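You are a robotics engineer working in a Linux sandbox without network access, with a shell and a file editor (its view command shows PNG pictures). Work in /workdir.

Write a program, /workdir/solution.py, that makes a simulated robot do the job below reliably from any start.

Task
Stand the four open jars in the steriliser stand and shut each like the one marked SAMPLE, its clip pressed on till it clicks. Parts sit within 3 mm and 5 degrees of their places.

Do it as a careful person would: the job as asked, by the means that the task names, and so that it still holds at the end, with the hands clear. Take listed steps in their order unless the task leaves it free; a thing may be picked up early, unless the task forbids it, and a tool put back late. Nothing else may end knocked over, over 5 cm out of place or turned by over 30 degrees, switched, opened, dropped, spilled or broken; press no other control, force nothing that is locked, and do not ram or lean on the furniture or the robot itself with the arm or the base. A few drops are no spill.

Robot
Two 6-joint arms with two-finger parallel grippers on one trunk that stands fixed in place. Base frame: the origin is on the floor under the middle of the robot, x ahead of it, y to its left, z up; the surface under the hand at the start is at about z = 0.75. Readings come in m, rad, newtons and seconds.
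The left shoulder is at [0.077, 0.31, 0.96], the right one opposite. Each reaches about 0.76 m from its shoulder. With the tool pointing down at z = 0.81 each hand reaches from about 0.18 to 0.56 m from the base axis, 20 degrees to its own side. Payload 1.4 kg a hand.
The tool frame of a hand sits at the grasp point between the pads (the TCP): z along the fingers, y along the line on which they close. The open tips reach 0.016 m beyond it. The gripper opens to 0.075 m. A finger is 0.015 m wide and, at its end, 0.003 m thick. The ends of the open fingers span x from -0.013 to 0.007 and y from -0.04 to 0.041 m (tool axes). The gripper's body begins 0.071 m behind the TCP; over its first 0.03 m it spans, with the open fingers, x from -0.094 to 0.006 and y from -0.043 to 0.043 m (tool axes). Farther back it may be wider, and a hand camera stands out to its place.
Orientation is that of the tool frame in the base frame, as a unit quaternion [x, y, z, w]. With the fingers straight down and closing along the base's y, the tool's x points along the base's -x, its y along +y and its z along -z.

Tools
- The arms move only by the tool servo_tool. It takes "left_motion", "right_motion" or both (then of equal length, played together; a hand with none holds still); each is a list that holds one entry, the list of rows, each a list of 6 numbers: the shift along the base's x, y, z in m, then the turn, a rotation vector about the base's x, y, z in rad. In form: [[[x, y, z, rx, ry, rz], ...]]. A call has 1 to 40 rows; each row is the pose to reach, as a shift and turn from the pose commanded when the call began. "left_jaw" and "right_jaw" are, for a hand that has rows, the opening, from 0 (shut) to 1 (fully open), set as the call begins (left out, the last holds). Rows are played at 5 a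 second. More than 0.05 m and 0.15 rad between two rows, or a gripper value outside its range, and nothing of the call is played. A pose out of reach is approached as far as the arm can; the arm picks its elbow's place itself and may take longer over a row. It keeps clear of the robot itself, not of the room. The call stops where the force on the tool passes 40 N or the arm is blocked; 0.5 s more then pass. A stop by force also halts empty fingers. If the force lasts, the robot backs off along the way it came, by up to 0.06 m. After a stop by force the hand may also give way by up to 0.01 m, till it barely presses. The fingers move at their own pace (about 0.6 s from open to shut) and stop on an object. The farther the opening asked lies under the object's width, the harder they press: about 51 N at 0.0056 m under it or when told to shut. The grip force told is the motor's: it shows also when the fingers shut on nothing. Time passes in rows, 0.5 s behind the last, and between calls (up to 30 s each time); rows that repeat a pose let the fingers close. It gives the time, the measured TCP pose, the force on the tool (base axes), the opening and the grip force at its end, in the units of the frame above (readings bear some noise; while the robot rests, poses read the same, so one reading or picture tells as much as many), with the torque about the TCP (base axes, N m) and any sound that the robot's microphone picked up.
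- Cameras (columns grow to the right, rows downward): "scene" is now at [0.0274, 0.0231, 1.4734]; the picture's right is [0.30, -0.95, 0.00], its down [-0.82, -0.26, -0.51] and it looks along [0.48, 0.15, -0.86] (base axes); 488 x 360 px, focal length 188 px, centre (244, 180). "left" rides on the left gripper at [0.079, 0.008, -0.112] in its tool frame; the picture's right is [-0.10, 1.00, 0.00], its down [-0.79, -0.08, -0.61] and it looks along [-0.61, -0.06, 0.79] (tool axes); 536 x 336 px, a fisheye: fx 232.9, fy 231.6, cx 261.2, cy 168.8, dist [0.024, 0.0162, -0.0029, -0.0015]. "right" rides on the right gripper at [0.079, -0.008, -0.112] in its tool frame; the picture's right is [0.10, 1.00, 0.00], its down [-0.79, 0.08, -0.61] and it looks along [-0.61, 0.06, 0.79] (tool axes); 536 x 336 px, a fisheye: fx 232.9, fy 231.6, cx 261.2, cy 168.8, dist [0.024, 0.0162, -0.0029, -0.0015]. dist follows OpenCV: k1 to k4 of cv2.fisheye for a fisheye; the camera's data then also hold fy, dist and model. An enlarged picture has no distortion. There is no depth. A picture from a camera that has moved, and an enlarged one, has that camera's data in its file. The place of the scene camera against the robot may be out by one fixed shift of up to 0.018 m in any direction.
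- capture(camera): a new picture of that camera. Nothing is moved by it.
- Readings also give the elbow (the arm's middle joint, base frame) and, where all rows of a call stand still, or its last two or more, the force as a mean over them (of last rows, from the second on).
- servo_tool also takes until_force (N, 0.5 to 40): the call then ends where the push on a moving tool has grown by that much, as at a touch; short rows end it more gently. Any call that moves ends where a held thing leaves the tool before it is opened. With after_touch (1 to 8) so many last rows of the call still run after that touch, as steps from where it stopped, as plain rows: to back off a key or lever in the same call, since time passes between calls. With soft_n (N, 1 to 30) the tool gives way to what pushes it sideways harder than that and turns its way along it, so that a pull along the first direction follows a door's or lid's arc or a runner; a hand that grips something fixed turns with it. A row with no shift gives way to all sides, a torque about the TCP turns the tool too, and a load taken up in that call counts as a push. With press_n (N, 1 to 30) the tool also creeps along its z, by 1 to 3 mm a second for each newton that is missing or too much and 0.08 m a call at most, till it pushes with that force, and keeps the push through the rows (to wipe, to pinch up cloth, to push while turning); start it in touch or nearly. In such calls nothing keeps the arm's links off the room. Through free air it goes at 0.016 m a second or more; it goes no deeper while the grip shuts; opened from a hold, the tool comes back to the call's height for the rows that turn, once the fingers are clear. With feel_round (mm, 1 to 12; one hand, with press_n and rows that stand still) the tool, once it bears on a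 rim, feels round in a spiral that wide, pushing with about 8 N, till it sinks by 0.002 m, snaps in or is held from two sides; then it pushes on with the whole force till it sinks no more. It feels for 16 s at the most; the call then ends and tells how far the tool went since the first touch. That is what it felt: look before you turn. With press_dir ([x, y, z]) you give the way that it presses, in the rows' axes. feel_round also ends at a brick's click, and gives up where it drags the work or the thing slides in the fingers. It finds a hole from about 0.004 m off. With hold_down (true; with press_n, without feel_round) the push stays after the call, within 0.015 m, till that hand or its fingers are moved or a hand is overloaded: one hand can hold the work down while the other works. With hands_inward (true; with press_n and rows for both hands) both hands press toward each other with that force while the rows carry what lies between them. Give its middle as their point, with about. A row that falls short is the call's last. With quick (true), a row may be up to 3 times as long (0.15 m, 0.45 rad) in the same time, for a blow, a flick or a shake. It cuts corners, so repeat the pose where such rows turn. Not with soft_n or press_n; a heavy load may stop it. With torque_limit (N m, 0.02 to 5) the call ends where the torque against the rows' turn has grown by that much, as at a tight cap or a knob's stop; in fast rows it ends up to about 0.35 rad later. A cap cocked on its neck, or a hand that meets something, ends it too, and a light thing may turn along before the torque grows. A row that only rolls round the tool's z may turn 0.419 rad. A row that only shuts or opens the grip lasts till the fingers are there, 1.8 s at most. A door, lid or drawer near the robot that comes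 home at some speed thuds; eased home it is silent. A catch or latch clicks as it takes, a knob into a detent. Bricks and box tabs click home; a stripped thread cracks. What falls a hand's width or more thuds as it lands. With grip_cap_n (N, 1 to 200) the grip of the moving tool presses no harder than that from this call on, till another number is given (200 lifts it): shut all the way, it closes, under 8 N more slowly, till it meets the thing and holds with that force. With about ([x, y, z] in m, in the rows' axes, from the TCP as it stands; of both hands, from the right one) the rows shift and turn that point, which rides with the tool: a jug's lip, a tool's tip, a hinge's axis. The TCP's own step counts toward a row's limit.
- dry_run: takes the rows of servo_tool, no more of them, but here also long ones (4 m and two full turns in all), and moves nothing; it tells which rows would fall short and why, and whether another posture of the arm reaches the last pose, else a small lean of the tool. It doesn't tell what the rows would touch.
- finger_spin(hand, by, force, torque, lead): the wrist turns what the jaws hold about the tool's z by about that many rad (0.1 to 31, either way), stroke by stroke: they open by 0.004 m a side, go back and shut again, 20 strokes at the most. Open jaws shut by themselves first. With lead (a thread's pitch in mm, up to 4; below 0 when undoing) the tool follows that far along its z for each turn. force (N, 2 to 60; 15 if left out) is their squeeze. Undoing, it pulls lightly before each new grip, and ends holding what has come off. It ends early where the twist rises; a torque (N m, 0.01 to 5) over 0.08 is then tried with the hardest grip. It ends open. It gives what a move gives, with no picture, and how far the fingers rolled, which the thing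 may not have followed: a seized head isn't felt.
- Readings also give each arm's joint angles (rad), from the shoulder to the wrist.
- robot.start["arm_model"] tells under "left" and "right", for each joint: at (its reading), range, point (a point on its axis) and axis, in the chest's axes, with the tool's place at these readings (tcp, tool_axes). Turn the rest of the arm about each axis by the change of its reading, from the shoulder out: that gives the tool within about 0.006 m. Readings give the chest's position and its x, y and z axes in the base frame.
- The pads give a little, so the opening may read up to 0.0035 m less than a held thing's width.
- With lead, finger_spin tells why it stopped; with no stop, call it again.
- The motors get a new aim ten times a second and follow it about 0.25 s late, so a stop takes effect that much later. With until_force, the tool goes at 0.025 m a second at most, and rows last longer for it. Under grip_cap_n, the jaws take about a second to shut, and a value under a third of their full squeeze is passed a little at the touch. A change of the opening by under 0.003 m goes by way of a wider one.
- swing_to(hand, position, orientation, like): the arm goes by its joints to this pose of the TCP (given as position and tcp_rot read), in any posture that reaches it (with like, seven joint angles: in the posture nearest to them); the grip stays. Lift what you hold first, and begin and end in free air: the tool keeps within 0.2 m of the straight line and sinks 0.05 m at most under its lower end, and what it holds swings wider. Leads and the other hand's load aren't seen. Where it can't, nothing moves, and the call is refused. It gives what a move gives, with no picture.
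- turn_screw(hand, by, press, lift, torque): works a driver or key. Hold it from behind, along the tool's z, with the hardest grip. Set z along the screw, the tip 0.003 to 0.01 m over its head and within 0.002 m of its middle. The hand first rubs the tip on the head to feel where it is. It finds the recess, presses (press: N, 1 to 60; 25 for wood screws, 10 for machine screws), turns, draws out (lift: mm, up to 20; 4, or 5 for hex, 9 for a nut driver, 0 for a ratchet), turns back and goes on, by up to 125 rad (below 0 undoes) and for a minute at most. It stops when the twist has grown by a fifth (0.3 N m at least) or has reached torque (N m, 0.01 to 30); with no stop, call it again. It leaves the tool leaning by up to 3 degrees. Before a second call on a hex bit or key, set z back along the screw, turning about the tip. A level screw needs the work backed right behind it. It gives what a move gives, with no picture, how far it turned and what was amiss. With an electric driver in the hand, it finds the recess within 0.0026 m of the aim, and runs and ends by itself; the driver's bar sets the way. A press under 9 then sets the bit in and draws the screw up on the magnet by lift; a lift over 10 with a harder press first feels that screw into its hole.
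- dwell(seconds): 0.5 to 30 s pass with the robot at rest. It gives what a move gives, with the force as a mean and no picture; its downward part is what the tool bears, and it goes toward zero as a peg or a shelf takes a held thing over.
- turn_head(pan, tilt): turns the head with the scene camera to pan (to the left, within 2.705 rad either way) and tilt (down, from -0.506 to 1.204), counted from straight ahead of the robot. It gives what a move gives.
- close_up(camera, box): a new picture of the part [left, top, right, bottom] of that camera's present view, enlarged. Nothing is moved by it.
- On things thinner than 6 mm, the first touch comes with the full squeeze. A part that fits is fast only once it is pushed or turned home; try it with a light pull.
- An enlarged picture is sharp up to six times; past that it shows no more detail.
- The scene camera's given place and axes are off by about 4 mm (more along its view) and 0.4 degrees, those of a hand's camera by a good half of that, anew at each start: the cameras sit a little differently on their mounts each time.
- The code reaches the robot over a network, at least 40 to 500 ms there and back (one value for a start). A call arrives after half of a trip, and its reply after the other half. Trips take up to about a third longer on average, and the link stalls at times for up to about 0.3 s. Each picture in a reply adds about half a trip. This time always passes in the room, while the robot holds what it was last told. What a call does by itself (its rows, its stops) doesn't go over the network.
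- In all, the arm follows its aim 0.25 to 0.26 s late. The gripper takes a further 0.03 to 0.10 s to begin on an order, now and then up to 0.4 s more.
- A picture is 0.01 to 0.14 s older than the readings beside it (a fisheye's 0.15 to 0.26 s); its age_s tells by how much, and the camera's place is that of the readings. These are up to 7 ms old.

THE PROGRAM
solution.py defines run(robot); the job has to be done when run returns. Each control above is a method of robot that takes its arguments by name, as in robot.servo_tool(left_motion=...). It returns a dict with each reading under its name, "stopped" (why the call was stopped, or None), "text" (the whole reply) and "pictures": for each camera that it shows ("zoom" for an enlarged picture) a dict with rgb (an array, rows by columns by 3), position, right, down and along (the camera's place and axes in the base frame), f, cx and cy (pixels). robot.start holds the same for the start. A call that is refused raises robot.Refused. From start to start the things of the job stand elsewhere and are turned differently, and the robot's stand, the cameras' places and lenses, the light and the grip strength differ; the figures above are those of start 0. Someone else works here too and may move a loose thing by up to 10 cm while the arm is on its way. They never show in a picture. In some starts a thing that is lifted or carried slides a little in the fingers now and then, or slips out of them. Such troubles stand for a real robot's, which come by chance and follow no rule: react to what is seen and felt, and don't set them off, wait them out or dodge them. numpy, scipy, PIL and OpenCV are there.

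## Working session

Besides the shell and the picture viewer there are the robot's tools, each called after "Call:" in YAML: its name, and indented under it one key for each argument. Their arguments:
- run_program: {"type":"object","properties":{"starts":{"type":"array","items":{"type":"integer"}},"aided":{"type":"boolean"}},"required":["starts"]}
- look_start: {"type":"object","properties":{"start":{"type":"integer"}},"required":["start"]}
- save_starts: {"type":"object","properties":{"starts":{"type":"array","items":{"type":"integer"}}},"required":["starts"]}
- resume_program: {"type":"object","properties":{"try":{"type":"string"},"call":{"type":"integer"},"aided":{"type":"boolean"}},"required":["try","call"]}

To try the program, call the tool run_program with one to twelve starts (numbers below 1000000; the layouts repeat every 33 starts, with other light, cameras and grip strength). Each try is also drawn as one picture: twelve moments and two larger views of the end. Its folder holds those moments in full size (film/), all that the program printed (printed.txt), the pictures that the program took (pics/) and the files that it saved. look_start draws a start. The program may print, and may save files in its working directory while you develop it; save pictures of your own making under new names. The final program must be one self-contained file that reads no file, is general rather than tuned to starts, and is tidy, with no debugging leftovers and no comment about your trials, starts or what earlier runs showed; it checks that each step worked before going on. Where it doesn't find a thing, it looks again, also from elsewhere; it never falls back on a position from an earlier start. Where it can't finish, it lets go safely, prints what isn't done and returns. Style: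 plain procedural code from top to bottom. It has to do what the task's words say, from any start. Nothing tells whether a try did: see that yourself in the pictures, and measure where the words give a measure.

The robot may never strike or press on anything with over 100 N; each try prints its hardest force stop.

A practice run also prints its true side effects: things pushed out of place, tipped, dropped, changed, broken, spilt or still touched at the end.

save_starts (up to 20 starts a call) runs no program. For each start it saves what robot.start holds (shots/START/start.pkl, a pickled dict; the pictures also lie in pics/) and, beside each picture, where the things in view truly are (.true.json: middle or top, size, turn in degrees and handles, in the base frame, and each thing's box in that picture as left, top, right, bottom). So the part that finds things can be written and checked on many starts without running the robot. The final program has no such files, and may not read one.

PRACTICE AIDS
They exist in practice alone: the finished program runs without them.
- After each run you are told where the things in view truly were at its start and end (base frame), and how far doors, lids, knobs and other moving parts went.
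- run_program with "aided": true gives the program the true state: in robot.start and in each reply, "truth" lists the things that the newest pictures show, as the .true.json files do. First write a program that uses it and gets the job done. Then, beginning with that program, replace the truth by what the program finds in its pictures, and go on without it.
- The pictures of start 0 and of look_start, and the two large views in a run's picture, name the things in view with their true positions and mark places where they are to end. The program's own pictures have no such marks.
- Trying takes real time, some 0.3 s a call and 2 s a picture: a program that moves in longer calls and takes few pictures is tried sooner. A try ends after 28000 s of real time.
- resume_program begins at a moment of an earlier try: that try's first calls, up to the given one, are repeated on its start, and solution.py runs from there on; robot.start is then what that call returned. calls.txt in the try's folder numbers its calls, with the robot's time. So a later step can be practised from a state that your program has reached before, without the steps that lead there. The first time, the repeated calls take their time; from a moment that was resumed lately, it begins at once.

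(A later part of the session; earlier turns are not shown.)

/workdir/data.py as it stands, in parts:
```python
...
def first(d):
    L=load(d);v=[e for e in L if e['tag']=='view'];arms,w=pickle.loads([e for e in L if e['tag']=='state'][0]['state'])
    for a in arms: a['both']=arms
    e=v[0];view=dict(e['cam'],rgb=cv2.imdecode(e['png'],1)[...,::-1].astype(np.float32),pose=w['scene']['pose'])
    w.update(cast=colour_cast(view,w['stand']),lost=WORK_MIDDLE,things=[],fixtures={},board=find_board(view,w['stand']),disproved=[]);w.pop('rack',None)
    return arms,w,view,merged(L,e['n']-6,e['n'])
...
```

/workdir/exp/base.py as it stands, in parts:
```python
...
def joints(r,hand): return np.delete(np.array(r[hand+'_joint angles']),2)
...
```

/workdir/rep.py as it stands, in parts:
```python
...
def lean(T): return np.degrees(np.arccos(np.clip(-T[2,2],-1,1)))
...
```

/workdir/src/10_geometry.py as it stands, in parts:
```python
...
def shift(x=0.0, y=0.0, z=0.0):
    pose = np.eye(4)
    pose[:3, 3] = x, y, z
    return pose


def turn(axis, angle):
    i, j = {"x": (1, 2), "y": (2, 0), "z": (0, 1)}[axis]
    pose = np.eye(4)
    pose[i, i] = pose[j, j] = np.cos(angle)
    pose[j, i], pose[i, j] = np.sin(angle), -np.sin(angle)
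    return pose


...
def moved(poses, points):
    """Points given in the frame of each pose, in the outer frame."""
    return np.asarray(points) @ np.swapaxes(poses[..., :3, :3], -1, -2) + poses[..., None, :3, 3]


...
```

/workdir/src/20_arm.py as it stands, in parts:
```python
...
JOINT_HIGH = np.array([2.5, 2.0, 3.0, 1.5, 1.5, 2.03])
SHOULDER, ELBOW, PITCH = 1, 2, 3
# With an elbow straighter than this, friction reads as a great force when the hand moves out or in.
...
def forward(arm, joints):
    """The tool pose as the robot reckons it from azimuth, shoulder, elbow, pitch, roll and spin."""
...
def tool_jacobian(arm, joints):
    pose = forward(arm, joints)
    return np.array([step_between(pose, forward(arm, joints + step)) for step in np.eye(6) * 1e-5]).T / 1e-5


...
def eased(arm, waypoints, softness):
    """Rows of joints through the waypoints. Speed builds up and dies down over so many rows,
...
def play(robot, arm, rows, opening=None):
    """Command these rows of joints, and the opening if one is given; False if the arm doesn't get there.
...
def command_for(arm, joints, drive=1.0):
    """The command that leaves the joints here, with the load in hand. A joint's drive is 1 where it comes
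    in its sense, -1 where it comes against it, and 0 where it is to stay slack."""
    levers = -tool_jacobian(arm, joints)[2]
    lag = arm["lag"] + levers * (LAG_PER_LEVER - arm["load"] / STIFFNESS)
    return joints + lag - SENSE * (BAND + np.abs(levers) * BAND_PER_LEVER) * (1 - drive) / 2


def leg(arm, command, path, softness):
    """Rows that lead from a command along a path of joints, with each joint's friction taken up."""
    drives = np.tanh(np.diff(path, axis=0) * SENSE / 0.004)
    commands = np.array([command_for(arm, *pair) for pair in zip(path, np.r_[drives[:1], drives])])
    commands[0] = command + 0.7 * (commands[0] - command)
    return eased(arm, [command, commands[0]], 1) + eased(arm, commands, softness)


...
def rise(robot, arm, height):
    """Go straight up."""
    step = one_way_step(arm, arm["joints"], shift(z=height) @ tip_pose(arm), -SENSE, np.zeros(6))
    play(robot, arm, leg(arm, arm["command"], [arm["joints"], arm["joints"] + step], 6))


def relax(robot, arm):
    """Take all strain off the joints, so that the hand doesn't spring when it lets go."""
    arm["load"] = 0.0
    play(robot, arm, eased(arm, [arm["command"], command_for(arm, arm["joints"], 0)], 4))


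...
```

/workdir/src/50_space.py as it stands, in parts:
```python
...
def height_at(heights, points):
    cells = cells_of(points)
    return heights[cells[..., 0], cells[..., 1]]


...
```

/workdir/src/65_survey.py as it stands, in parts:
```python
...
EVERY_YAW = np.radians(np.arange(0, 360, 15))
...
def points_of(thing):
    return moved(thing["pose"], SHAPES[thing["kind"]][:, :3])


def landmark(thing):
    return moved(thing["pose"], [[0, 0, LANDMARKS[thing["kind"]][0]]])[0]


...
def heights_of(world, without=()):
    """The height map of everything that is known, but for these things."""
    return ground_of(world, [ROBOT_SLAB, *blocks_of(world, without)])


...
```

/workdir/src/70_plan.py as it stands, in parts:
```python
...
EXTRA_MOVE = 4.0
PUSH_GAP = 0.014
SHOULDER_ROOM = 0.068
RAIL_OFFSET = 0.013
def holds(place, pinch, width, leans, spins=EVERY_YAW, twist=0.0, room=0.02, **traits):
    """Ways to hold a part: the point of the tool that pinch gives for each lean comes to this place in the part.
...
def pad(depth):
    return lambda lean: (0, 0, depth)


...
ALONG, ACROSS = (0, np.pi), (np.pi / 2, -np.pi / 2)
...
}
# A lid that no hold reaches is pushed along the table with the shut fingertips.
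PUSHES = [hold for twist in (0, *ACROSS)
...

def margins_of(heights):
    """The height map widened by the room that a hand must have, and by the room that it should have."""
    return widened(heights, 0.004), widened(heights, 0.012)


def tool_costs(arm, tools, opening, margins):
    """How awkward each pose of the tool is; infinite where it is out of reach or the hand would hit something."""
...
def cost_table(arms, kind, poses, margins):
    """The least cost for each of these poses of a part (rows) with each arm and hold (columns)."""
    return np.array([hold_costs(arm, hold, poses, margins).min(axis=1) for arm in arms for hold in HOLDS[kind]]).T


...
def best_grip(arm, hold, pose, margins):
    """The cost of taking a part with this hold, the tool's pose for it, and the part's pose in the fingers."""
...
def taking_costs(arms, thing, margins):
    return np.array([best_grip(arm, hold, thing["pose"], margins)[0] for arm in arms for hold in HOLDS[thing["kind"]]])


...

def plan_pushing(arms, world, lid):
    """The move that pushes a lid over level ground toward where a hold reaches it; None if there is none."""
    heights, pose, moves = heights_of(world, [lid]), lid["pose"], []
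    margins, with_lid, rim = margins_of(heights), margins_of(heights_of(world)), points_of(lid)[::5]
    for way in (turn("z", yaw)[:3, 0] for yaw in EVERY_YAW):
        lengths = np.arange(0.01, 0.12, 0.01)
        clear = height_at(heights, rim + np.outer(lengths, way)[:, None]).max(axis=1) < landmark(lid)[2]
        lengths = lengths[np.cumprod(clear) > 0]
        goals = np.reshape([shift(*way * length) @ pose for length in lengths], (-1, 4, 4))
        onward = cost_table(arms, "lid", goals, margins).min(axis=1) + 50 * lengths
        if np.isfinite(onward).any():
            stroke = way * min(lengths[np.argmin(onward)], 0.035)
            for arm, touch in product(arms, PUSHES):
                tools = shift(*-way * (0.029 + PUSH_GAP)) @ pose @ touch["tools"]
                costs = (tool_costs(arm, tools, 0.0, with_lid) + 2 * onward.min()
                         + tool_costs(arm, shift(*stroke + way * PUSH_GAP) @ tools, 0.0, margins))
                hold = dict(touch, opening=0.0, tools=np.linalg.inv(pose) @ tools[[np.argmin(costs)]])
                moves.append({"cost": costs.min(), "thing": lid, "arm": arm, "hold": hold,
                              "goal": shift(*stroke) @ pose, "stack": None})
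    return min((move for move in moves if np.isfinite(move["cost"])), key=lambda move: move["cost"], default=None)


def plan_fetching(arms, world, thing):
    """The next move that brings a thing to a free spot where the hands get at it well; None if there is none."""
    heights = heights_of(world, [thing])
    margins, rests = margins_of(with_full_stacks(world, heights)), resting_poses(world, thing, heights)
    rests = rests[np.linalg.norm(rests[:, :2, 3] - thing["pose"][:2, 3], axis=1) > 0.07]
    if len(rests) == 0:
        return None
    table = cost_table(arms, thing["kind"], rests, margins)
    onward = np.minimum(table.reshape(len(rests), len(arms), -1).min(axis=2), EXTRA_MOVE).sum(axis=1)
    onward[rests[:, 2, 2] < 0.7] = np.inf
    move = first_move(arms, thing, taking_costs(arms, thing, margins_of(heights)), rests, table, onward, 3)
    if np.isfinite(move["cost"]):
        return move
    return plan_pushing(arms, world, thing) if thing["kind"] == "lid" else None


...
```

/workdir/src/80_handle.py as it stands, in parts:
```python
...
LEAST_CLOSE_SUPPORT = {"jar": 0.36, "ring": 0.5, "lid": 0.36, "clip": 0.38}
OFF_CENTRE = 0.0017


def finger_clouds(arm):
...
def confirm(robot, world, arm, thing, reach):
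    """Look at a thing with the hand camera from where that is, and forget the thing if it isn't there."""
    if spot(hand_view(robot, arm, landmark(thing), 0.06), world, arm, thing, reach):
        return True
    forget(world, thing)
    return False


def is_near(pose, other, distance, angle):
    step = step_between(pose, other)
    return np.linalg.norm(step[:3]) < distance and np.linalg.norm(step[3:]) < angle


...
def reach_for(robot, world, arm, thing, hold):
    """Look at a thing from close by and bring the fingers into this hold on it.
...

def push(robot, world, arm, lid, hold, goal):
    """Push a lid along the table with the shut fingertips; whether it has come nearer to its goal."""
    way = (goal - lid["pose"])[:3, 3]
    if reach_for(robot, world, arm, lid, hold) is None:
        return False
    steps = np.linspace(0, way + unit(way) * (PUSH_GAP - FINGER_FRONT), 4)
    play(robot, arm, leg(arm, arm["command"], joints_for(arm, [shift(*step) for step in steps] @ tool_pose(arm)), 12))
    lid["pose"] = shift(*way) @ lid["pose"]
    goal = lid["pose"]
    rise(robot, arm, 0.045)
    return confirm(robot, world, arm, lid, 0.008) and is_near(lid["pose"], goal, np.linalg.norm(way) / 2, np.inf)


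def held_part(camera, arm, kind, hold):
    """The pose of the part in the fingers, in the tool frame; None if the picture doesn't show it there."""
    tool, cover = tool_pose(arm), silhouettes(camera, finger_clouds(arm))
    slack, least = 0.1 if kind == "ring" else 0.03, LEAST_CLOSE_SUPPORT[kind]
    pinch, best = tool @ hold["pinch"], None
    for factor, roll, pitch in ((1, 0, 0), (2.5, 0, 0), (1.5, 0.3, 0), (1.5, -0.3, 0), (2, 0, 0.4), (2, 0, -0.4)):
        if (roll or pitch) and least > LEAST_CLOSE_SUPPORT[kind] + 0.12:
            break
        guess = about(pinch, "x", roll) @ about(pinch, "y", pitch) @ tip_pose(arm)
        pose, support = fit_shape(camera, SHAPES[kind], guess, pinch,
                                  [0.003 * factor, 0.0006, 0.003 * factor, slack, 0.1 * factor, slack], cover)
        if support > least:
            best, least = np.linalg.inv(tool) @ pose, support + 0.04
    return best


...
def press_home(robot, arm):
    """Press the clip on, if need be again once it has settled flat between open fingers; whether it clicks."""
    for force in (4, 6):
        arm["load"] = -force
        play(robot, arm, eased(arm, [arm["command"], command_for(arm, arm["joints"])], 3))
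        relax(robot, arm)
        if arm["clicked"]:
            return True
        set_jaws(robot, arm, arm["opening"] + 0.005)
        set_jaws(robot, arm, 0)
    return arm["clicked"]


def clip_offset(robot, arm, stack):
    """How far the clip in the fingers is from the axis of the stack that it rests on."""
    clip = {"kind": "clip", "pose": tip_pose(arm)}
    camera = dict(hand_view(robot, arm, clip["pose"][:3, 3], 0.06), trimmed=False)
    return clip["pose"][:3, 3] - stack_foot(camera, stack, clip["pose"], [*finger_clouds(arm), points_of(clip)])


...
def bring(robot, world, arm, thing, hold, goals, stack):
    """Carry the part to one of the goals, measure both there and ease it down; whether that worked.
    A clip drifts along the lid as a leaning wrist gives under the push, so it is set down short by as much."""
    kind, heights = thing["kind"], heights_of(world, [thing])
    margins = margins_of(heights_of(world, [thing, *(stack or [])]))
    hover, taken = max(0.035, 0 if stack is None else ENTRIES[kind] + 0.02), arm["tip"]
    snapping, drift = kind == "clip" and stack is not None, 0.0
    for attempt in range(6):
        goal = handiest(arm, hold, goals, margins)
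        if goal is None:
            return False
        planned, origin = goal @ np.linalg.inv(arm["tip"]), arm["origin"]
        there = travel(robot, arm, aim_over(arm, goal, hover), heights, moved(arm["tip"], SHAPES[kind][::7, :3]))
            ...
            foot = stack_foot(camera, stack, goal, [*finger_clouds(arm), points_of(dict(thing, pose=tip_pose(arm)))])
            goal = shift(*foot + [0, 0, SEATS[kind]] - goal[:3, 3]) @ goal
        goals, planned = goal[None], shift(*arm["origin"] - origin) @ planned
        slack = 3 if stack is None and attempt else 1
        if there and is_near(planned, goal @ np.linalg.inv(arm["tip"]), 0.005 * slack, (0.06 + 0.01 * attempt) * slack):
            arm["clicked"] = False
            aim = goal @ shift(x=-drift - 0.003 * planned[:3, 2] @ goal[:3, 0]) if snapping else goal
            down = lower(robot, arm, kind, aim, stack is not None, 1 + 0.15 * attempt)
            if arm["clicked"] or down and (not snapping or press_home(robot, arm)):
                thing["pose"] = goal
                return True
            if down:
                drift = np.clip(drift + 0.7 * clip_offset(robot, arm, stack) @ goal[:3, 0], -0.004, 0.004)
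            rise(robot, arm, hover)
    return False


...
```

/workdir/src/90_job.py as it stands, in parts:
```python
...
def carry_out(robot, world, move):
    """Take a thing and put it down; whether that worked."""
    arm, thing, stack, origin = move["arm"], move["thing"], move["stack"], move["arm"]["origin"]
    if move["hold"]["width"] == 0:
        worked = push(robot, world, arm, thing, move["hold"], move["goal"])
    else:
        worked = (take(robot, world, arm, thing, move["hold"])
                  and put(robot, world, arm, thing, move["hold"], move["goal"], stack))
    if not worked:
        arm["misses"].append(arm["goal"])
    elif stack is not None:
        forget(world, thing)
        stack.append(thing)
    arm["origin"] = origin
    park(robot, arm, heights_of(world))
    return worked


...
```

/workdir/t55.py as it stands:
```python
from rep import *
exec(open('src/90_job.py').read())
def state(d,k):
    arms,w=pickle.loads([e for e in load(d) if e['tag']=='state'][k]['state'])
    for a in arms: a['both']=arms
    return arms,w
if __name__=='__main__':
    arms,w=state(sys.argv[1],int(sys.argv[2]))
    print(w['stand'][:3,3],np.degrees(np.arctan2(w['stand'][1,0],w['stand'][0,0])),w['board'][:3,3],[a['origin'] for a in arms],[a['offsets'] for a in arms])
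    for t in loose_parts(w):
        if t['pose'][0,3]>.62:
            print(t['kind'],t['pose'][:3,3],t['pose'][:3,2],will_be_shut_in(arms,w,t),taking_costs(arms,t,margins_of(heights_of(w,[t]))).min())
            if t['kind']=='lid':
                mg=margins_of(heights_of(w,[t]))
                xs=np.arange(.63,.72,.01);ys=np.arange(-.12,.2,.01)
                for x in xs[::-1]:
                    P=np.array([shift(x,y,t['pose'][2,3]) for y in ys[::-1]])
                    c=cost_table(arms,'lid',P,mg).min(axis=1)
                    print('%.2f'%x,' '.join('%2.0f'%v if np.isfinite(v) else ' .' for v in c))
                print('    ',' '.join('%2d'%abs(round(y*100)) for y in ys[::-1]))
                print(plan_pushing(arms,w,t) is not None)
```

```bash
cd /workdir && cp -r src /tmp/src_bak8 && python3 - <<'EOF'
def sub(path, old, new, n=1):
    s = open(path).read()
    assert s.count(old) == n, (path, old, s.count(old))
    open(path, "w").write(s.replace(old, new))
def between(path, a, b, new):
    s = open(path).read()
    i, j = s.index(a), s.index(b)
    open(path, "w").write(s[:i] + new + s[j:])

sub("src/70_plan.py", "PUSH_GAP = 0.014\n", "")
between("src/70_plan.py", "# A lid that no hold reaches", "def margins_of",
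'''# A lid that no hold reaches is dragged over the table, with the shut fingertips on its top.
DRAGS = [dict(hold, cost=cost) for inset, cost in ((0.008, 0), (0.018, 4)) for twist in (0, *ACROSS)
         for hold in holds((-inset, 0, 0.021), pad(0.016), 0.0, range(10, 66, 5), twist=twist, room=0.0)]


''')
between("src/70_plan.py", "def plan_pushing", "def plan_fetching",
'''def plan_dragging(arms, world, lid):
    """The move that drags a lid over level ground toward where a hold reaches it; None if there is none."""
    heights, pose, moves = heights_of(world, [lid]), lid["pose"], []
    margins, rim = margins_of(heights), points_of(lid)[::5]
    touches = [(*best_grip(arm, hold, pose, margins)[:2], arm, hold) for arm, hold in product(arms, DRAGS)]
    for way in (turn("z", yaw)[:3, 0] for yaw in EVERY_YAW):
        lengths = np.arange(0.02, 0.12, 0.01)
        clear = height_at(heights, rim + np.outer(lengths, way)[:, None]).max(axis=1) < landmark(lid)[2]
        lengths = lengths[np.cumprod(clear) > 0]
        goals = np.reshape([shift(*way * length) @ pose for length in lengths], (-1, 4, 4))
        onward = cost_table(arms, "lid", goals, margins).min(axis=1) + 50 * lengths
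        if np.isfinite(onward).any():
            stroke = shift(*way * min(lengths[np.argmin(onward)], 0.04))
            moves += [{"cost": cost + tool_costs(arm, (stroke @ tool)[None], 0.0, margins)[0] + 2 * onward.min(),
                       "thing": lid, "arm": arm, "hold": hold, "goal": stroke @ pose, "stack": None}
                      for cost, tool, arm, hold in touches if np.isfinite(cost)]
    return min((move for move in moves if np.isfinite(move["cost"])), key=lambda move: move["cost"], default=None)


''')
sub("src/70_plan.py", "return plan_pushing(", "return plan_dragging(")
between("src/80_handle.py", "def push(", "def held_part",
'''def drag(robot, world, arm, lid, hold, goal):
    """Drag a lid over the table under the shut fingertips; whether it has come near its goal."""
    way = (goal - lid["pose"])[:3, 3]
    if reach_for(robot, world, arm, lid, hold) is None:
        return False
    press(robot, arm, DRAG_FORCE)
    sweep(robot, arm, way)
    relax(robot, arm)
    rise(robot, arm, 0.04)
    goal = lid["pose"] = shift(*way) @ lid["pose"]
    return confirm(robot, world, arm, lid, 0.008) and is_near(lid["pose"], goal, np.linalg.norm(way) / 2, np.inf)


''')
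sub("src/80_handle.py", "OFF_CENTRE = 0.0017\n", "OFF_CENTRE = 0.0017\nDRAG_FORCE = 3.0\n")
sub("src/80_handle.py",
'''        arm["load"] = -force
        play(robot, arm, eased(arm, [arm["command"], command_for(arm, arm["joints"])], 3))
''', '''        press(robot, arm, force)
''')
sub("src/20_arm.py", '''def relax(robot, arm):''',
'''def press(robot, arm, force):
    """Bear down with this force, by the spring of the joints."""
    arm["load"] = -force
    play(robot, arm, eased(arm, [arm["command"], command_for(arm, arm["joints"])], 3))


def sweep(robot, arm, way):
    """Take the fingertips along this way by the azimuth, the shoulder and the pitch alone."""
    turning, path = [AZIMUTH, SHOULDER, PITCH], [arm["joints"]]
    for _ in range(6):
        arm_of_tips = moved(forward(arm, path[-1]), [[0, 0, 0.016], [0, 0, 0]])
        jacobian = tool_jacobian(arm, path[-1])[:, turning]
        levers = jacobian[:3] + np.cross(jacobian[3:].T, arm_of_tips[0] - arm_of_tips[1]).T
        path.append(path[-1] + np.linalg.solve(levers, way / 6) @ np.eye(6)[turning])
    play(robot, arm, leg(arm, arm["command"], np.array(path), 14))


def relax(robot, arm):''')
sub("src/20_arm.py", "SHOULDER, ELBOW, PITCH = 1, 2, 3", "AZIMUTH, SHOULDER, ELBOW, PITCH = range(4)")
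sub("src/90_job.py", "worked = push(", "worked = drag(")
sub("exp/dbg.py", "'push',", "'drag',")

sub("src/80_handle.py",
'''            if arm["clicked"] or down and (not snapping or press_home(robot, arm)):
                thing["pose"] = goal
                return True
            if down:
                drift = np.clip(drift + 0.7 * clip_offset(robot, arm, stack) @ goal[:3, 0], -0.004, 0.004)
            rise(robot, arm, hover)
''',
'''            if snapping and down and not (arm["clicked"] or press_home(robot, arm)):
                drift = np.clip(drift + 0.7 * clip_offset(robot, arm, stack) @ goal[:3, 0], -0.004, 0.004)
            if snapping and not arm["clicked"]:
                rise(robot, arm, 0.007)
            if arm["clicked"] if snapping else down:
                thing["pose"] = goal
                return True
            rise(robot, arm, hover)
''')
sub("src/80_handle.py",
'''    A clip drifts along the lid as a leaning wrist gives under the push, so it is set down short by as much."""
''',
'''    A clip drifts along the lid as a leaning wrist gives under the push, so it is set down short by as much.
    It may still snap on as the hand starts to lift, so it is only eased up at first."""
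''')
EOF
./build.sh && python3 lint.py; cat > t75.py <<'EOF'
from t55 import *
import time
for d,k in [('039_start168',14),('039_start166',1),('039_start166',9)]+[tuple(a.split(':')) for a in sys.argv[1:]]:
    arms,w=state(d,int(k))
    for t in w['things']:
        if t['kind']=='lid' and not np.isfinite(taking_costs(arms,t,margins_of(heights_of(w,[t]))).min()):
            t0=time.time();m=plan_dragging(arms,w,t)
            print(d,k,t['pose'][:3,3].round(3),m and (m['arm']['name'],round(m['cost'],1),round(lean(m['hold']['tools'][0])),m['hold']['cost'],(m['goal']-t['pose'])[:3,3].round(3)),round(time.time()-t0,1))
EOF
python3 t75.py; ls runs | grep -E 'start(12|45|78|111|144)$'
```

```text
unused local pad {'lean'}
unused {'run', '_'}
long []
039_start168 14 [ 0.575 -0.217  0.75 ] ('right', np.float64(5.0), 20, 0, array([ 0.014, -0.014,  0.   ])) 1.9
039_start168 14 [ 0.577 -0.158  0.75 ] ('right', np.float64(4.8), 20, 0, array([-0.008,  0.029,  0.   ])) 2.2
039_start166 1 [ 0.688 -0.026  0.751] ('right', np.float64(20.3), 45, 0, array([-0.015, -0.026,  0.   ])) 2.5
039_start166 9 [0.696 0.044 0.753] ('left', np.float64(23.2), 55, 0, array([-0.02 ,  0.035,  0.   ])) 2.6
023_start12
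026_start78
027_start111
036_start12
```

```bash
cd /workdir && python3 t75.py 027_start111:0 027_start111:3 026_start78:0 026_start78:3 2>&1 | tail -6; python3 - <<'EOF'
exec(open('/workdir/t55.py').read().split("if __name__")[0])
for d in ('027_start111','026_start78'):
    arms,w=state(d,0)
    print(d,[(t['kind'],t['pose'][:3,3].round(3).tolist()) for t in w['things'] if t['pose'][0,3]>.54 and t['pose'][1,3]<0],[a['origin'].round(3) for a in arms],w['board'][:3,3])
EOF
cat exp/rings.py | head -40
```

```text
039_start166 1 [ 0.688 -0.026  0.751] ('right', np.float64(20.3), 45, 0, array([-0.015, -0.026,  0.   ])) 2.3
039_start166 9 [0.696 0.044 0.753] ('left', np.float64(23.2), 55, 0, array([-0.02 ,  0.035,  0.   ])) 2.6
027_start111 0 [ 0.733 -0.161  0.751] None 1.1
027_start111 3 [ 0.733 -0.161  0.751] None 1.0
026_start78 0 [ 0.729 -0.153  0.751] None 1.1
026_start78 3 [ 0.729 -0.153  0.751] None 1.0
027_start111 [('sample', [0.616, -0.227, 0.786]), ('clip', [0.561, -0.032, 0.765]), ('lid', [0.733, -0.161, 0.751])] [array([ 0.005, -0.007, -0.   ]), array([-0.015, -0.007,  0.   ])] [0.524 0.156 0.762]
026_start78 [('sample', [0.611, -0.219, 0.787]), ('clip', [0.557, -0.023, 0.765]), ('lid', [0.729, -0.153, 0.751])] [array([0., 0., 0.]), array([-0.02, -0.  , -0.  ])] [0.52  0.162 0.762]

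def main(robot):
    arms=new_arms(robot.start);arm=arms[0]
    for a in arms: park(robot,a,UNKNOWN)
    world=first_look(robot);calibrate(robot,arm,world['stand'],UNKNOWN);park(robot,arm,UNKNOWN)
    survey(robot,world);rng=np.random.default_rng(int(arm['offsets'][0]*1e6)%1000)
    note('state',state=pickle.dumps(_slim([arms,world])))
    fails=0
    for k in range(22):
        rings=sorted([t for t in world['things'] if t['kind']=='ring'],key=lambda t:t['pose'][0,3])
        if not rings: break
        ring=rings[k%len(rings)];mg=margins_of(heights_of(world,[ring]))
        c=np.array([best_grip(arm,h,ring['pose'],mg)[0] if 0<=np.degrees(np.arccos(-h['tools'][0][2,2]))<41 and (h['pinch'][0,3]>=0) else np.inf for h in HOLDS['ring']])
        if not np.isfinite(c).any(): continue
        hold=HOLDS['ring'][rng.choice(np.flatnonzero(c<c.min()+1.3))];o=arm['origin']
        note('move',kind='ring',arm='left',pose=ring['pose'].copy(),goal=ring['pose'].copy(),final=False,cost=0,hold=hold['tools'][0],cpu=0)
        if take(robot,world,arm,ring,hold):
            put(robot,world,arm,ring,hold,upright(ring['pose']),None)
        else: fails+=1
        arm['origin']=o;_flush()
        if sum(t['kind']=='ring' for t in world['things'])<4:
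            park(robot,arm,UNKNOWN);survey(robot,world)
    print(fails)
```

```bash
cd /workdir; wc -l src/*.py; ls exp; cat src/65_survey.py
```

```text
   68 src/10_geometry.py
  254 src/20_arm.py
   56 src/30_camera.py
  165 src/40_shapes.py
   75 src/50_space.py
  162 src/60_calibration.py
  294 src/65_survey.py
  252 src/70_plan.py
  327 src/80_handle.py
  153 src/90_job.py
 1806 total
across.py
base.py
d1.py
d2.py
d3.py
dbg.py
drag.py
e1.py
e2.py
e3.py
one.py
press.py
r1.py
r2.py
ringpics.py
rings.py
slab.py
smoke.py
state.py
survey.py
# ---------------------------------------------------------------- finding things

SURVEY_FOCAL = 800
WORK_MIDDLE = np.array([0.43, 0.1, BOARD])
NEAREST, FARTHEST = 0.17, 0.765
BOARD_HALF = (0.165, 0.43)
RACK_TOP = BOARD + 0.014
EVERY_YAW = np.radians(np.arange(0, 360, 15))
QUARTERS = np.array([turn("z", yaw) for yaw in EVERY_YAW[::6]])
# The ways a thing can rest: its turn from upright, the height of its landmark, the yaws that differ,
# and by how many steps its coloured patch may then be off the landmark.
RESTS = {
    "sample": [(0, 0.113, EVERY_YAW[:12], 0)],
    "clip": [(0, 0.036, EVERY_YAW[:12], 0), (np.pi / 2, 0.008, EVERY_YAW, 0), (np.pi, 0.006, EVERY_YAW[:12], 0)],
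    "ring": [(0, 0.0015, EVERY_YAW, 0), (0.44, 0.014, EVERY_YAW, 1)],
    "lid": [(0, 0.008, [0], 0), (0.42, 0.014, [0, np.pi], 0)],
    "jar": [(0, 0.036, [0], 4), (np.radians(88), 0.028, EVERY_YAW, 1)],
}
# The landmark is the middle of a thing's coloured patch: its height in the thing, and the patch's radii.
LANDMARKS = {"sample": (0.0897, 0, 0.008), "clip": (0.036, 0, 0.008), "ring": (0.0015, 0.022, 0.029),
             "lid": (0.008, 0, 0.024), "jar": (0.036, 0, 0.028)}
LEAST_COLOUR = {"sample": 0.12, "clip": 0.04, "ring": 0.12, "lid": 0.3, "jar": 0.12}
LEAST_SUPPORT = {"sample": 0.38, "clip": 0.5, "ring": 0.62, "lid": 0.35, "jar": 0.48}


def overview(robot, scene):
    """One sharp picture of the whole work area, put together from six enlarged ones."""
    size = np.array(scene["rgb"].shape[1::-1])
    half = size / 2 * scene["f"] / SURVEY_FOCAL
    middle = project(scene, WORK_MIDDLE)
    tiles = [close_up(robot, "scene", scene, scene["pose"], middle + half * [i, j] * 0.98, half)
             for i in (-2, 0, 2) for j in (-1, 1)]
    return stitched(tiles)


def stitched(tiles):
    """One camera from enlarged pictures that share a pose and a focal length."""
    size = np.array(tiles[0]["rgb"].shape[1::-1])
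    centres = np.array([tile["centre"] / tile["f"] * SURVEY_FOCAL for tile in tiles])
    centre = centres.max(axis=0)
    width, height = np.ceil(centre - centres.min(axis=0) + size).astype(int)
    pixels = np.dstack(np.meshgrid(np.arange(width), np.arange(height))) + 0.5
    total, weights = np.zeros((height, width, 3)), np.zeros((height, width, 1))
    for tile in tiles:
        inside = (pixels - centre) / SURVEY_FOCAL * tile["f"] + tile["centre"]
        weight = np.maximum(np.minimum(inside, size - inside).min(axis=2, keepdims=True), 1e-3)
        total += sample(tile["rgb"], inside) * weight
        weights += weight
    return {"pose": tiles[0]["pose"], "f": SURVEY_FOCAL, "centre": centre, "rgb": (total / weights).astype(np.float32)}


def from_above(camera, image, height):
    """An image of the camera, laid out like the height map on the level at this height."""
    return sample(image.astype(np.float32), project(camera, level_grid(MAP_X, MAP_Y, height)))


def colour_masks(camera, cast):
    red, yellow = np.moveaxis(tints(camera) - cast, 2, 0)
    grey = cv2.GaussianBlur(camera["rgb"].astype(np.float32).mean(axis=2), (0, 0), 1)
    mottled = (np.hypot(*np.gradient(np.log(grey + 25))) > 0.04) & (red > 0.1)
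    knob = (red < -0.07) & (yellow < -0.17) & (red + yellow < -0.34)
    return {"sample": knob, "clip": knob, "ring": (red > 0.5) & (yellow > 0.3),
            "lid": (red < -0.04) & (np.abs(yellow - 0.09) < 0.13) & (grey < 225), "jar": (red > 0.4) | mottled}


def box_corners(half_x, half_y, low, high):
    return np.array([(x, y, z) for x in (-half_x, half_x) for y in (-half_y, half_y) for z in (low, high)])


ROBOT_SLAB = box_corners(0.17, 0.46, 0, 0.866)


def find_board(camera, stand):
    """The pose of the board's top: the rectangle that is least yellow against the table round it."""
    yellow, best = from_above(camera, tints(camera)[..., 1], BOARD), (-np.inf, None)
    offsets = level_grid(np.arange(-100, 101) * CELL, np.arange(-230, 231) * CELL, 0.0)
    for yaw in np.radians(np.arange(-4, 4.1, 0.5)):
        outside = (np.abs(moved(turn("z", -yaw), offsets)[..., :2]) - BOARD_HALF).max(axis=-1)
        scores = cv2.filter2D(yellow, -1, np.clip(outside / CELL, -1, 1) * (np.abs(outside) < 0.012))
        scores[np.abs(MAP_X - stand[0, 3]) > 0.15] = scores[:, np.abs(MAP_Y - stand[1, 3]) > 0.2] = -np.inf
        i, j = np.unravel_index(np.argmax(scores), scores.shape)
        best = max(best, (scores[i, j], shift(MAP_X[i], MAP_Y[j], BOARD) @ turn("z", yaw)), key=lambda pair: pair[0])
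    return best[1]


def silhouettes(camera, clouds):
    """The pixels that the hulls of these clouds of points hide."""
    cover = np.zeros(camera["rgb"].shape[:2], np.uint8)
    for points in clouds:
        cv2.fillConvexPoly(cover, cv2.convexHull(np.clip(project(camera, points), -9e3, 9e3).astype(np.int32)), 1)
    return cv2.dilate(cover, np.ones((5, 5))) > 0


def points_of(thing):
    return moved(thing["pose"], SHAPES[thing["kind"]][:, :3])


def landmark(thing):
    return moved(thing["pose"], [[0, 0, LANDMARKS[thing["kind"]][0]]])[0]


def is_among(thing, others, distance):
    return any(np.linalg.norm(landmark(thing) - landmark(other)) < distance
               for other in others if other["kind"] == thing["kind"])


def in_front(camera, clouds, point):
    """The clouds of points that stand nearer to the camera than this point."""
    foot = camera["pose"][:2, 3]
    distance = np.linalg.norm(point[:2] - foot)
    return [cloud for cloud in clouds if np.linalg.norm(cloud[:, :2].mean(axis=0) - foot) < distance]


def patches(camera, mask, kind):
    """The pixels at which a mask looks most like the coloured patch of this kind, best first."""
    _, inner, outer = LANDMARKS[kind]
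    height = BOARD + RESTS[kind][-1][1]
    away = np.hypot(*np.mgrid[-15:16, -15:16]) * CELL
    kernel = ((away >= inner) & (away <= outer)).astype(np.float32)
    scores = cv2.filter2D(from_above(camera, np.pad(mask[1:-1, 1:-1], 1), height), -1, kernel / kernel.sum())
    scores = cv2.GaussianBlur(scores, (0, 0), 0.6 * (outer - inner) / CELL / 2)
    scores[(MAP_X < NEAREST) | (MAP_X > FARTHEST)] = scores[:, np.abs(MAP_Y - WORK_MIDDLE[1]) > 0.6] = 0
    cells = np.argwhere((scores == widened(scores, 0.024)) & (scores > LEAST_COLOUR[kind]))
    cells = cells[np.argsort(-scores[tuple(cells.T)])][:9]
    return project(camera, np.c_[MAP_X[cells[:, 0]], MAP_Y[cells[:, 1]], np.full(len(cells), height)])


def refit(camera, thing, reach, cover, tilt=0.1):
    """The thing as the picture shows it, looked for within about this reach of where it is thought to be."""
    pose, support = fit_shape(camera, SHAPES[thing["kind"]], thing["pose"], shift(*landmark(thing)),
                              [reach, reach, reach * 0.7, tilt, tilt, 0.1], cover)
    return dict(thing, pose=pose, support=support)


def floor_under(camera, pixel, height, ground):
    """The level of the ground on which a landmark of this height rests, if the pixel shows it."""
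    levels = np.arange(0.86, TABLE - 0.002, -0.001)
    places = on_level(camera, np.tile(pixel, (len(levels), 1)), levels[:, None] + height)
    return levels[np.argmax(height_at(ground, places) >= levels - 0.0005)]


def slid(camera, thing, lift):
    """The thing moved along its line of sight till it is this much higher."""
    ray = camera["pose"][:3, 3] - landmark(thing)
    return dict(thing, pose=shift(*ray / ray[2] * lift) @ thing["pose"])


def recognise(camera, kind, pixel, grounds, cover):
    """The thing of this kind that best explains the picture round a coloured patch, on any of the grounds."""
    fits = []
    for tilt, height, yaws, count in RESTS[kind]:
        steps = np.arange(-count, count + 1) * (0.011 if tilt else 0.006)
        for floor in {floor_under(camera, pixel, height, ground) for ground in grounds}:
            place = on_level(camera, pixel[None], floor + height)[0]
            poses = [shift(*place + [x, y, 0]) @ turn("z", yaw) @ turn("y", tilt) @ shift(z=-LANDMARKS[kind][0])
                     for yaw in yaws for x, y in product(steps, steps)]
            poses.sort(key=lambda pose: -edge_support(camera, SHAPES[kind], pose, cover, slack=2.5))
            fits += [refit(camera, {"kind": kind, "pose": pose}, 0.004, cover) for pose in poses[:3]]
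    thing = max(fits, key=lambda thing: thing["support"])
    return slid(camera, thing, max(sunk_by(thing, grounds[0], 0.03), 0))


def rough_stand(camera):
    """A first guess at the stand's pose, from where the picture shows a regular grid of holes."""
    spots = find_holes(camera, shift(*WORK_MIDDLE[:2], PLATE), 0.33)
    if len(spots) < 30:
        return None
    distances, neighbours = cKDTree(spots).query(spots, 3)
    regular = (np.abs(distances[:, 1:] / HOLE_PITCH - 1) < 0.15).all(axis=1)
    if regular.sum() < 15:
        return None
    links = (spots[neighbours[regular, 1]] - spots[regular]) @ [1, 1j]
    middle = WORK_MIDDLE[:2] + np.median(spots[regular], axis=0)
    return shift(*middle, PLATE) @ turn("z", np.angle((links**4).sum()) / 4)


def level(pose, height):
    """The pose set upright at this height."""
    return shift(*pose[:2, 3], height) @ turn("z", np.arctan2(pose[1, 0], pose[0, 0]))


def first_look(robot):
    """The scene camera, the stand and the board, placed so that they agree; None if the stand doesn't show."""
    for pan in (0.0, 0.3, -0.3):
        robot.turn_head(pan=pan, tilt=1.03)
        scene = camera_of(robot.capture(camera="scene")["pictures"]["scene"])
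        view = overview(robot, scene)
        stand = rough_stand(view)
        seen = None if stand is None else sight_stand(scene_view(robot, scene, stand[:3, 3], 1100), stand)
        if seen is not None:
            stand = level(scene["pose"] @ np.linalg.inv(seen), PLATE)
            scene["pose"] = view["pose"] = stand @ seen
            return {"scene": scene, "cast": colour_cast(view, stand), "stand": stand, "board": find_board(view, stand),
                    "fixtures": {}, "things": [], "stacks": [[] for _ in CUP_PLACES], "disproved": [],
                    "lost": WORK_MIDDLE, "unfound": 0}
    return None


def follow_stand(world, view):
    """Note where the stand is now, and its stacks with it, for it is loose."""
    rough = rough_stand(view)
    seen = None if rough is None else sight_stand(view, rough)
    if seen is not None:
        stand = level(view["pose"] @ np.linalg.inv(seen), PLATE)
        stand = max((stand @ quarter for quarter in QUARTERS), key=lambda pose: pose[:3, 0] @ world["stand"][:3, 0])
        for part in sum(world["stacks"], []):
            part["pose"] = stand @ np.linalg.inv(world["stand"]) @ part["pose"]
        world["stand"] = stand


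def ground_of(world, blocks=()):
    """The height map of the table, the board and the stand's plate, with these blocks on them."""
    heights = np.full((len(MAP_X), len(MAP_Y)), TABLE, np.float32)
    board, plate = moved(world["board"], box_corners(*BOARD_HALF, 0, 0)), moved(world["stand"], PLATE_SHAPE[:, :3])
    for block in (board, plate, *blocks):
        add_block(heights, block)
    return heights


def sunk_by(thing, ground, limit):
    """How far a thing would have to rise to rest on the ground; 0 if that is beyond the limit either way."""
    points = points_of(thing)
    depth = (-height_at(widened(-ground, 0.004), points) - points[:, 2]).max()
    return depth if abs(depth) < limit else 0.0


def blocks_of(world, without):
    """The fixtures, the stand's cups and handles and all things but these, each as a cloud of points."""
    blocks = list(world["fixtures"].values())
    for corner in world["stand"] @ QUARTERS:
        blocks += [moved(corner @ shift(*CUP_PLACES[0]), SHAPES["cup"][:, :3]),
                   moved(corner @ shift(x=0.103), box_corners(0.009, 0.024, 0, 0.04))]
    return blocks + [points_of(thing) for thing in sum(world["stacks"], world["things"])
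                     if not any(thing is other for other in without)]


def heights_of(world, without=()):
    """The height map of everything that is known, but for these things."""
    return ground_of(world, [ROBOT_SLAB, *blocks_of(world, without)])


def grounds_of(world):
    """The height maps of what a loose thing may lie on: with the fixtures, with the stacks too, and with neither."""
    return [ground_of(world, blocks) for blocks in (world["fixtures"].values(), blocks_of(world, world["things"]), ())]


def loose_parts(world):
    return [thing for thing in world["things"] if thing["kind"] != "sample"]


def wanted(world, kind):
    """How many things of this kind are still to be found; one that the fingers missed twice doesn't count."""
    known = sum(thing["kind"] == kind and thing["missed"] < 2 for thing in sum(world["stacks"], world["things"]))
    return max((1 if kind == "sample" else len(CUP_PLACES)) - known, 0)


def note_fixtures(world, camera):
    """Take the block under the sample and the rack under a row of rings into the height map."""
    fixtures = world["fixtures"]
    for thing in world["things"]:
        if thing["kind"] == "sample":
            fixtures["block"] = moved(shift(*thing["pose"][:2, 3]), box_corners(0.042, 0.042, BOARD, 0.786))
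    rings = [thing for thing in world["things"] if thing["kind"] == "ring"]
    if len(rings) > 2 and "rack" not in fixtures:
        racked = [slid(camera, ring, RACK_TOP - ring["pose"][2, 3]) for ring in rings]
        places = moved(np.linalg.inv(world["board"]), [landmark(ring) for ring in racked])
        in_row = np.abs(places[:, 1] - np.median(places[:, 1])) < 0.012
        if in_row.sum() > 2:
            fixtures["rack"] = moved(world["board"] @ shift(y=np.median(places[:, 1])),
                                     box_corners(BOARD_HALF[0], 0.018, 0, RACK_TOP - BOARD))
            for index in np.flatnonzero(in_row):
                rings[index]["pose"] = racked[index]["pose"]


def find_things(world, camera, cast, hidden=()):
    """Add to the world the things that it lacks and the picture shows, but for what has been disproved."""
    masks = colour_masks(camera, cast)
    for kind in RESTS:
        if wanted(world, kind) > 0:
            known, fixtures = [*map(points_of, sum(world["stacks"], world["things"]))], world["fixtures"].values()
            mask = masks[kind] & ~silhouettes(camera, [*hidden, *known, *(fixtures if kind == "jar" else [])])
            grounds, found = grounds_of(world), []
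            for pixel in patches(camera, mask, kind):
                nearer = in_front(camera, known, on_level(camera, pixel[None], BOARD)[0])
                found.append(recognise(camera, kind, pixel, grounds, silhouettes(camera, [*hidden, *nearer])))
            found.sort(key=lambda thing: -thing["support"] - 0.2 * mask[silhouettes(camera, [points_of(thing)])].mean())
            for thing in found:
                new = not (is_among(thing, world["things"], 0.025) or is_among(thing, world["disproved"], 0.012))
                likely = thing["support"] > LEAST_SUPPORT[kind] and landmark(thing)[0] < FARTHEST
                if wanted(world, kind) > 0 and likely and new:
                    world["things"].append(dict(thing, missed=0, doubtful=thing["support"] < LEAST_SUPPORT[kind] + 0.1))
            note_fixtures(world, camera)
```

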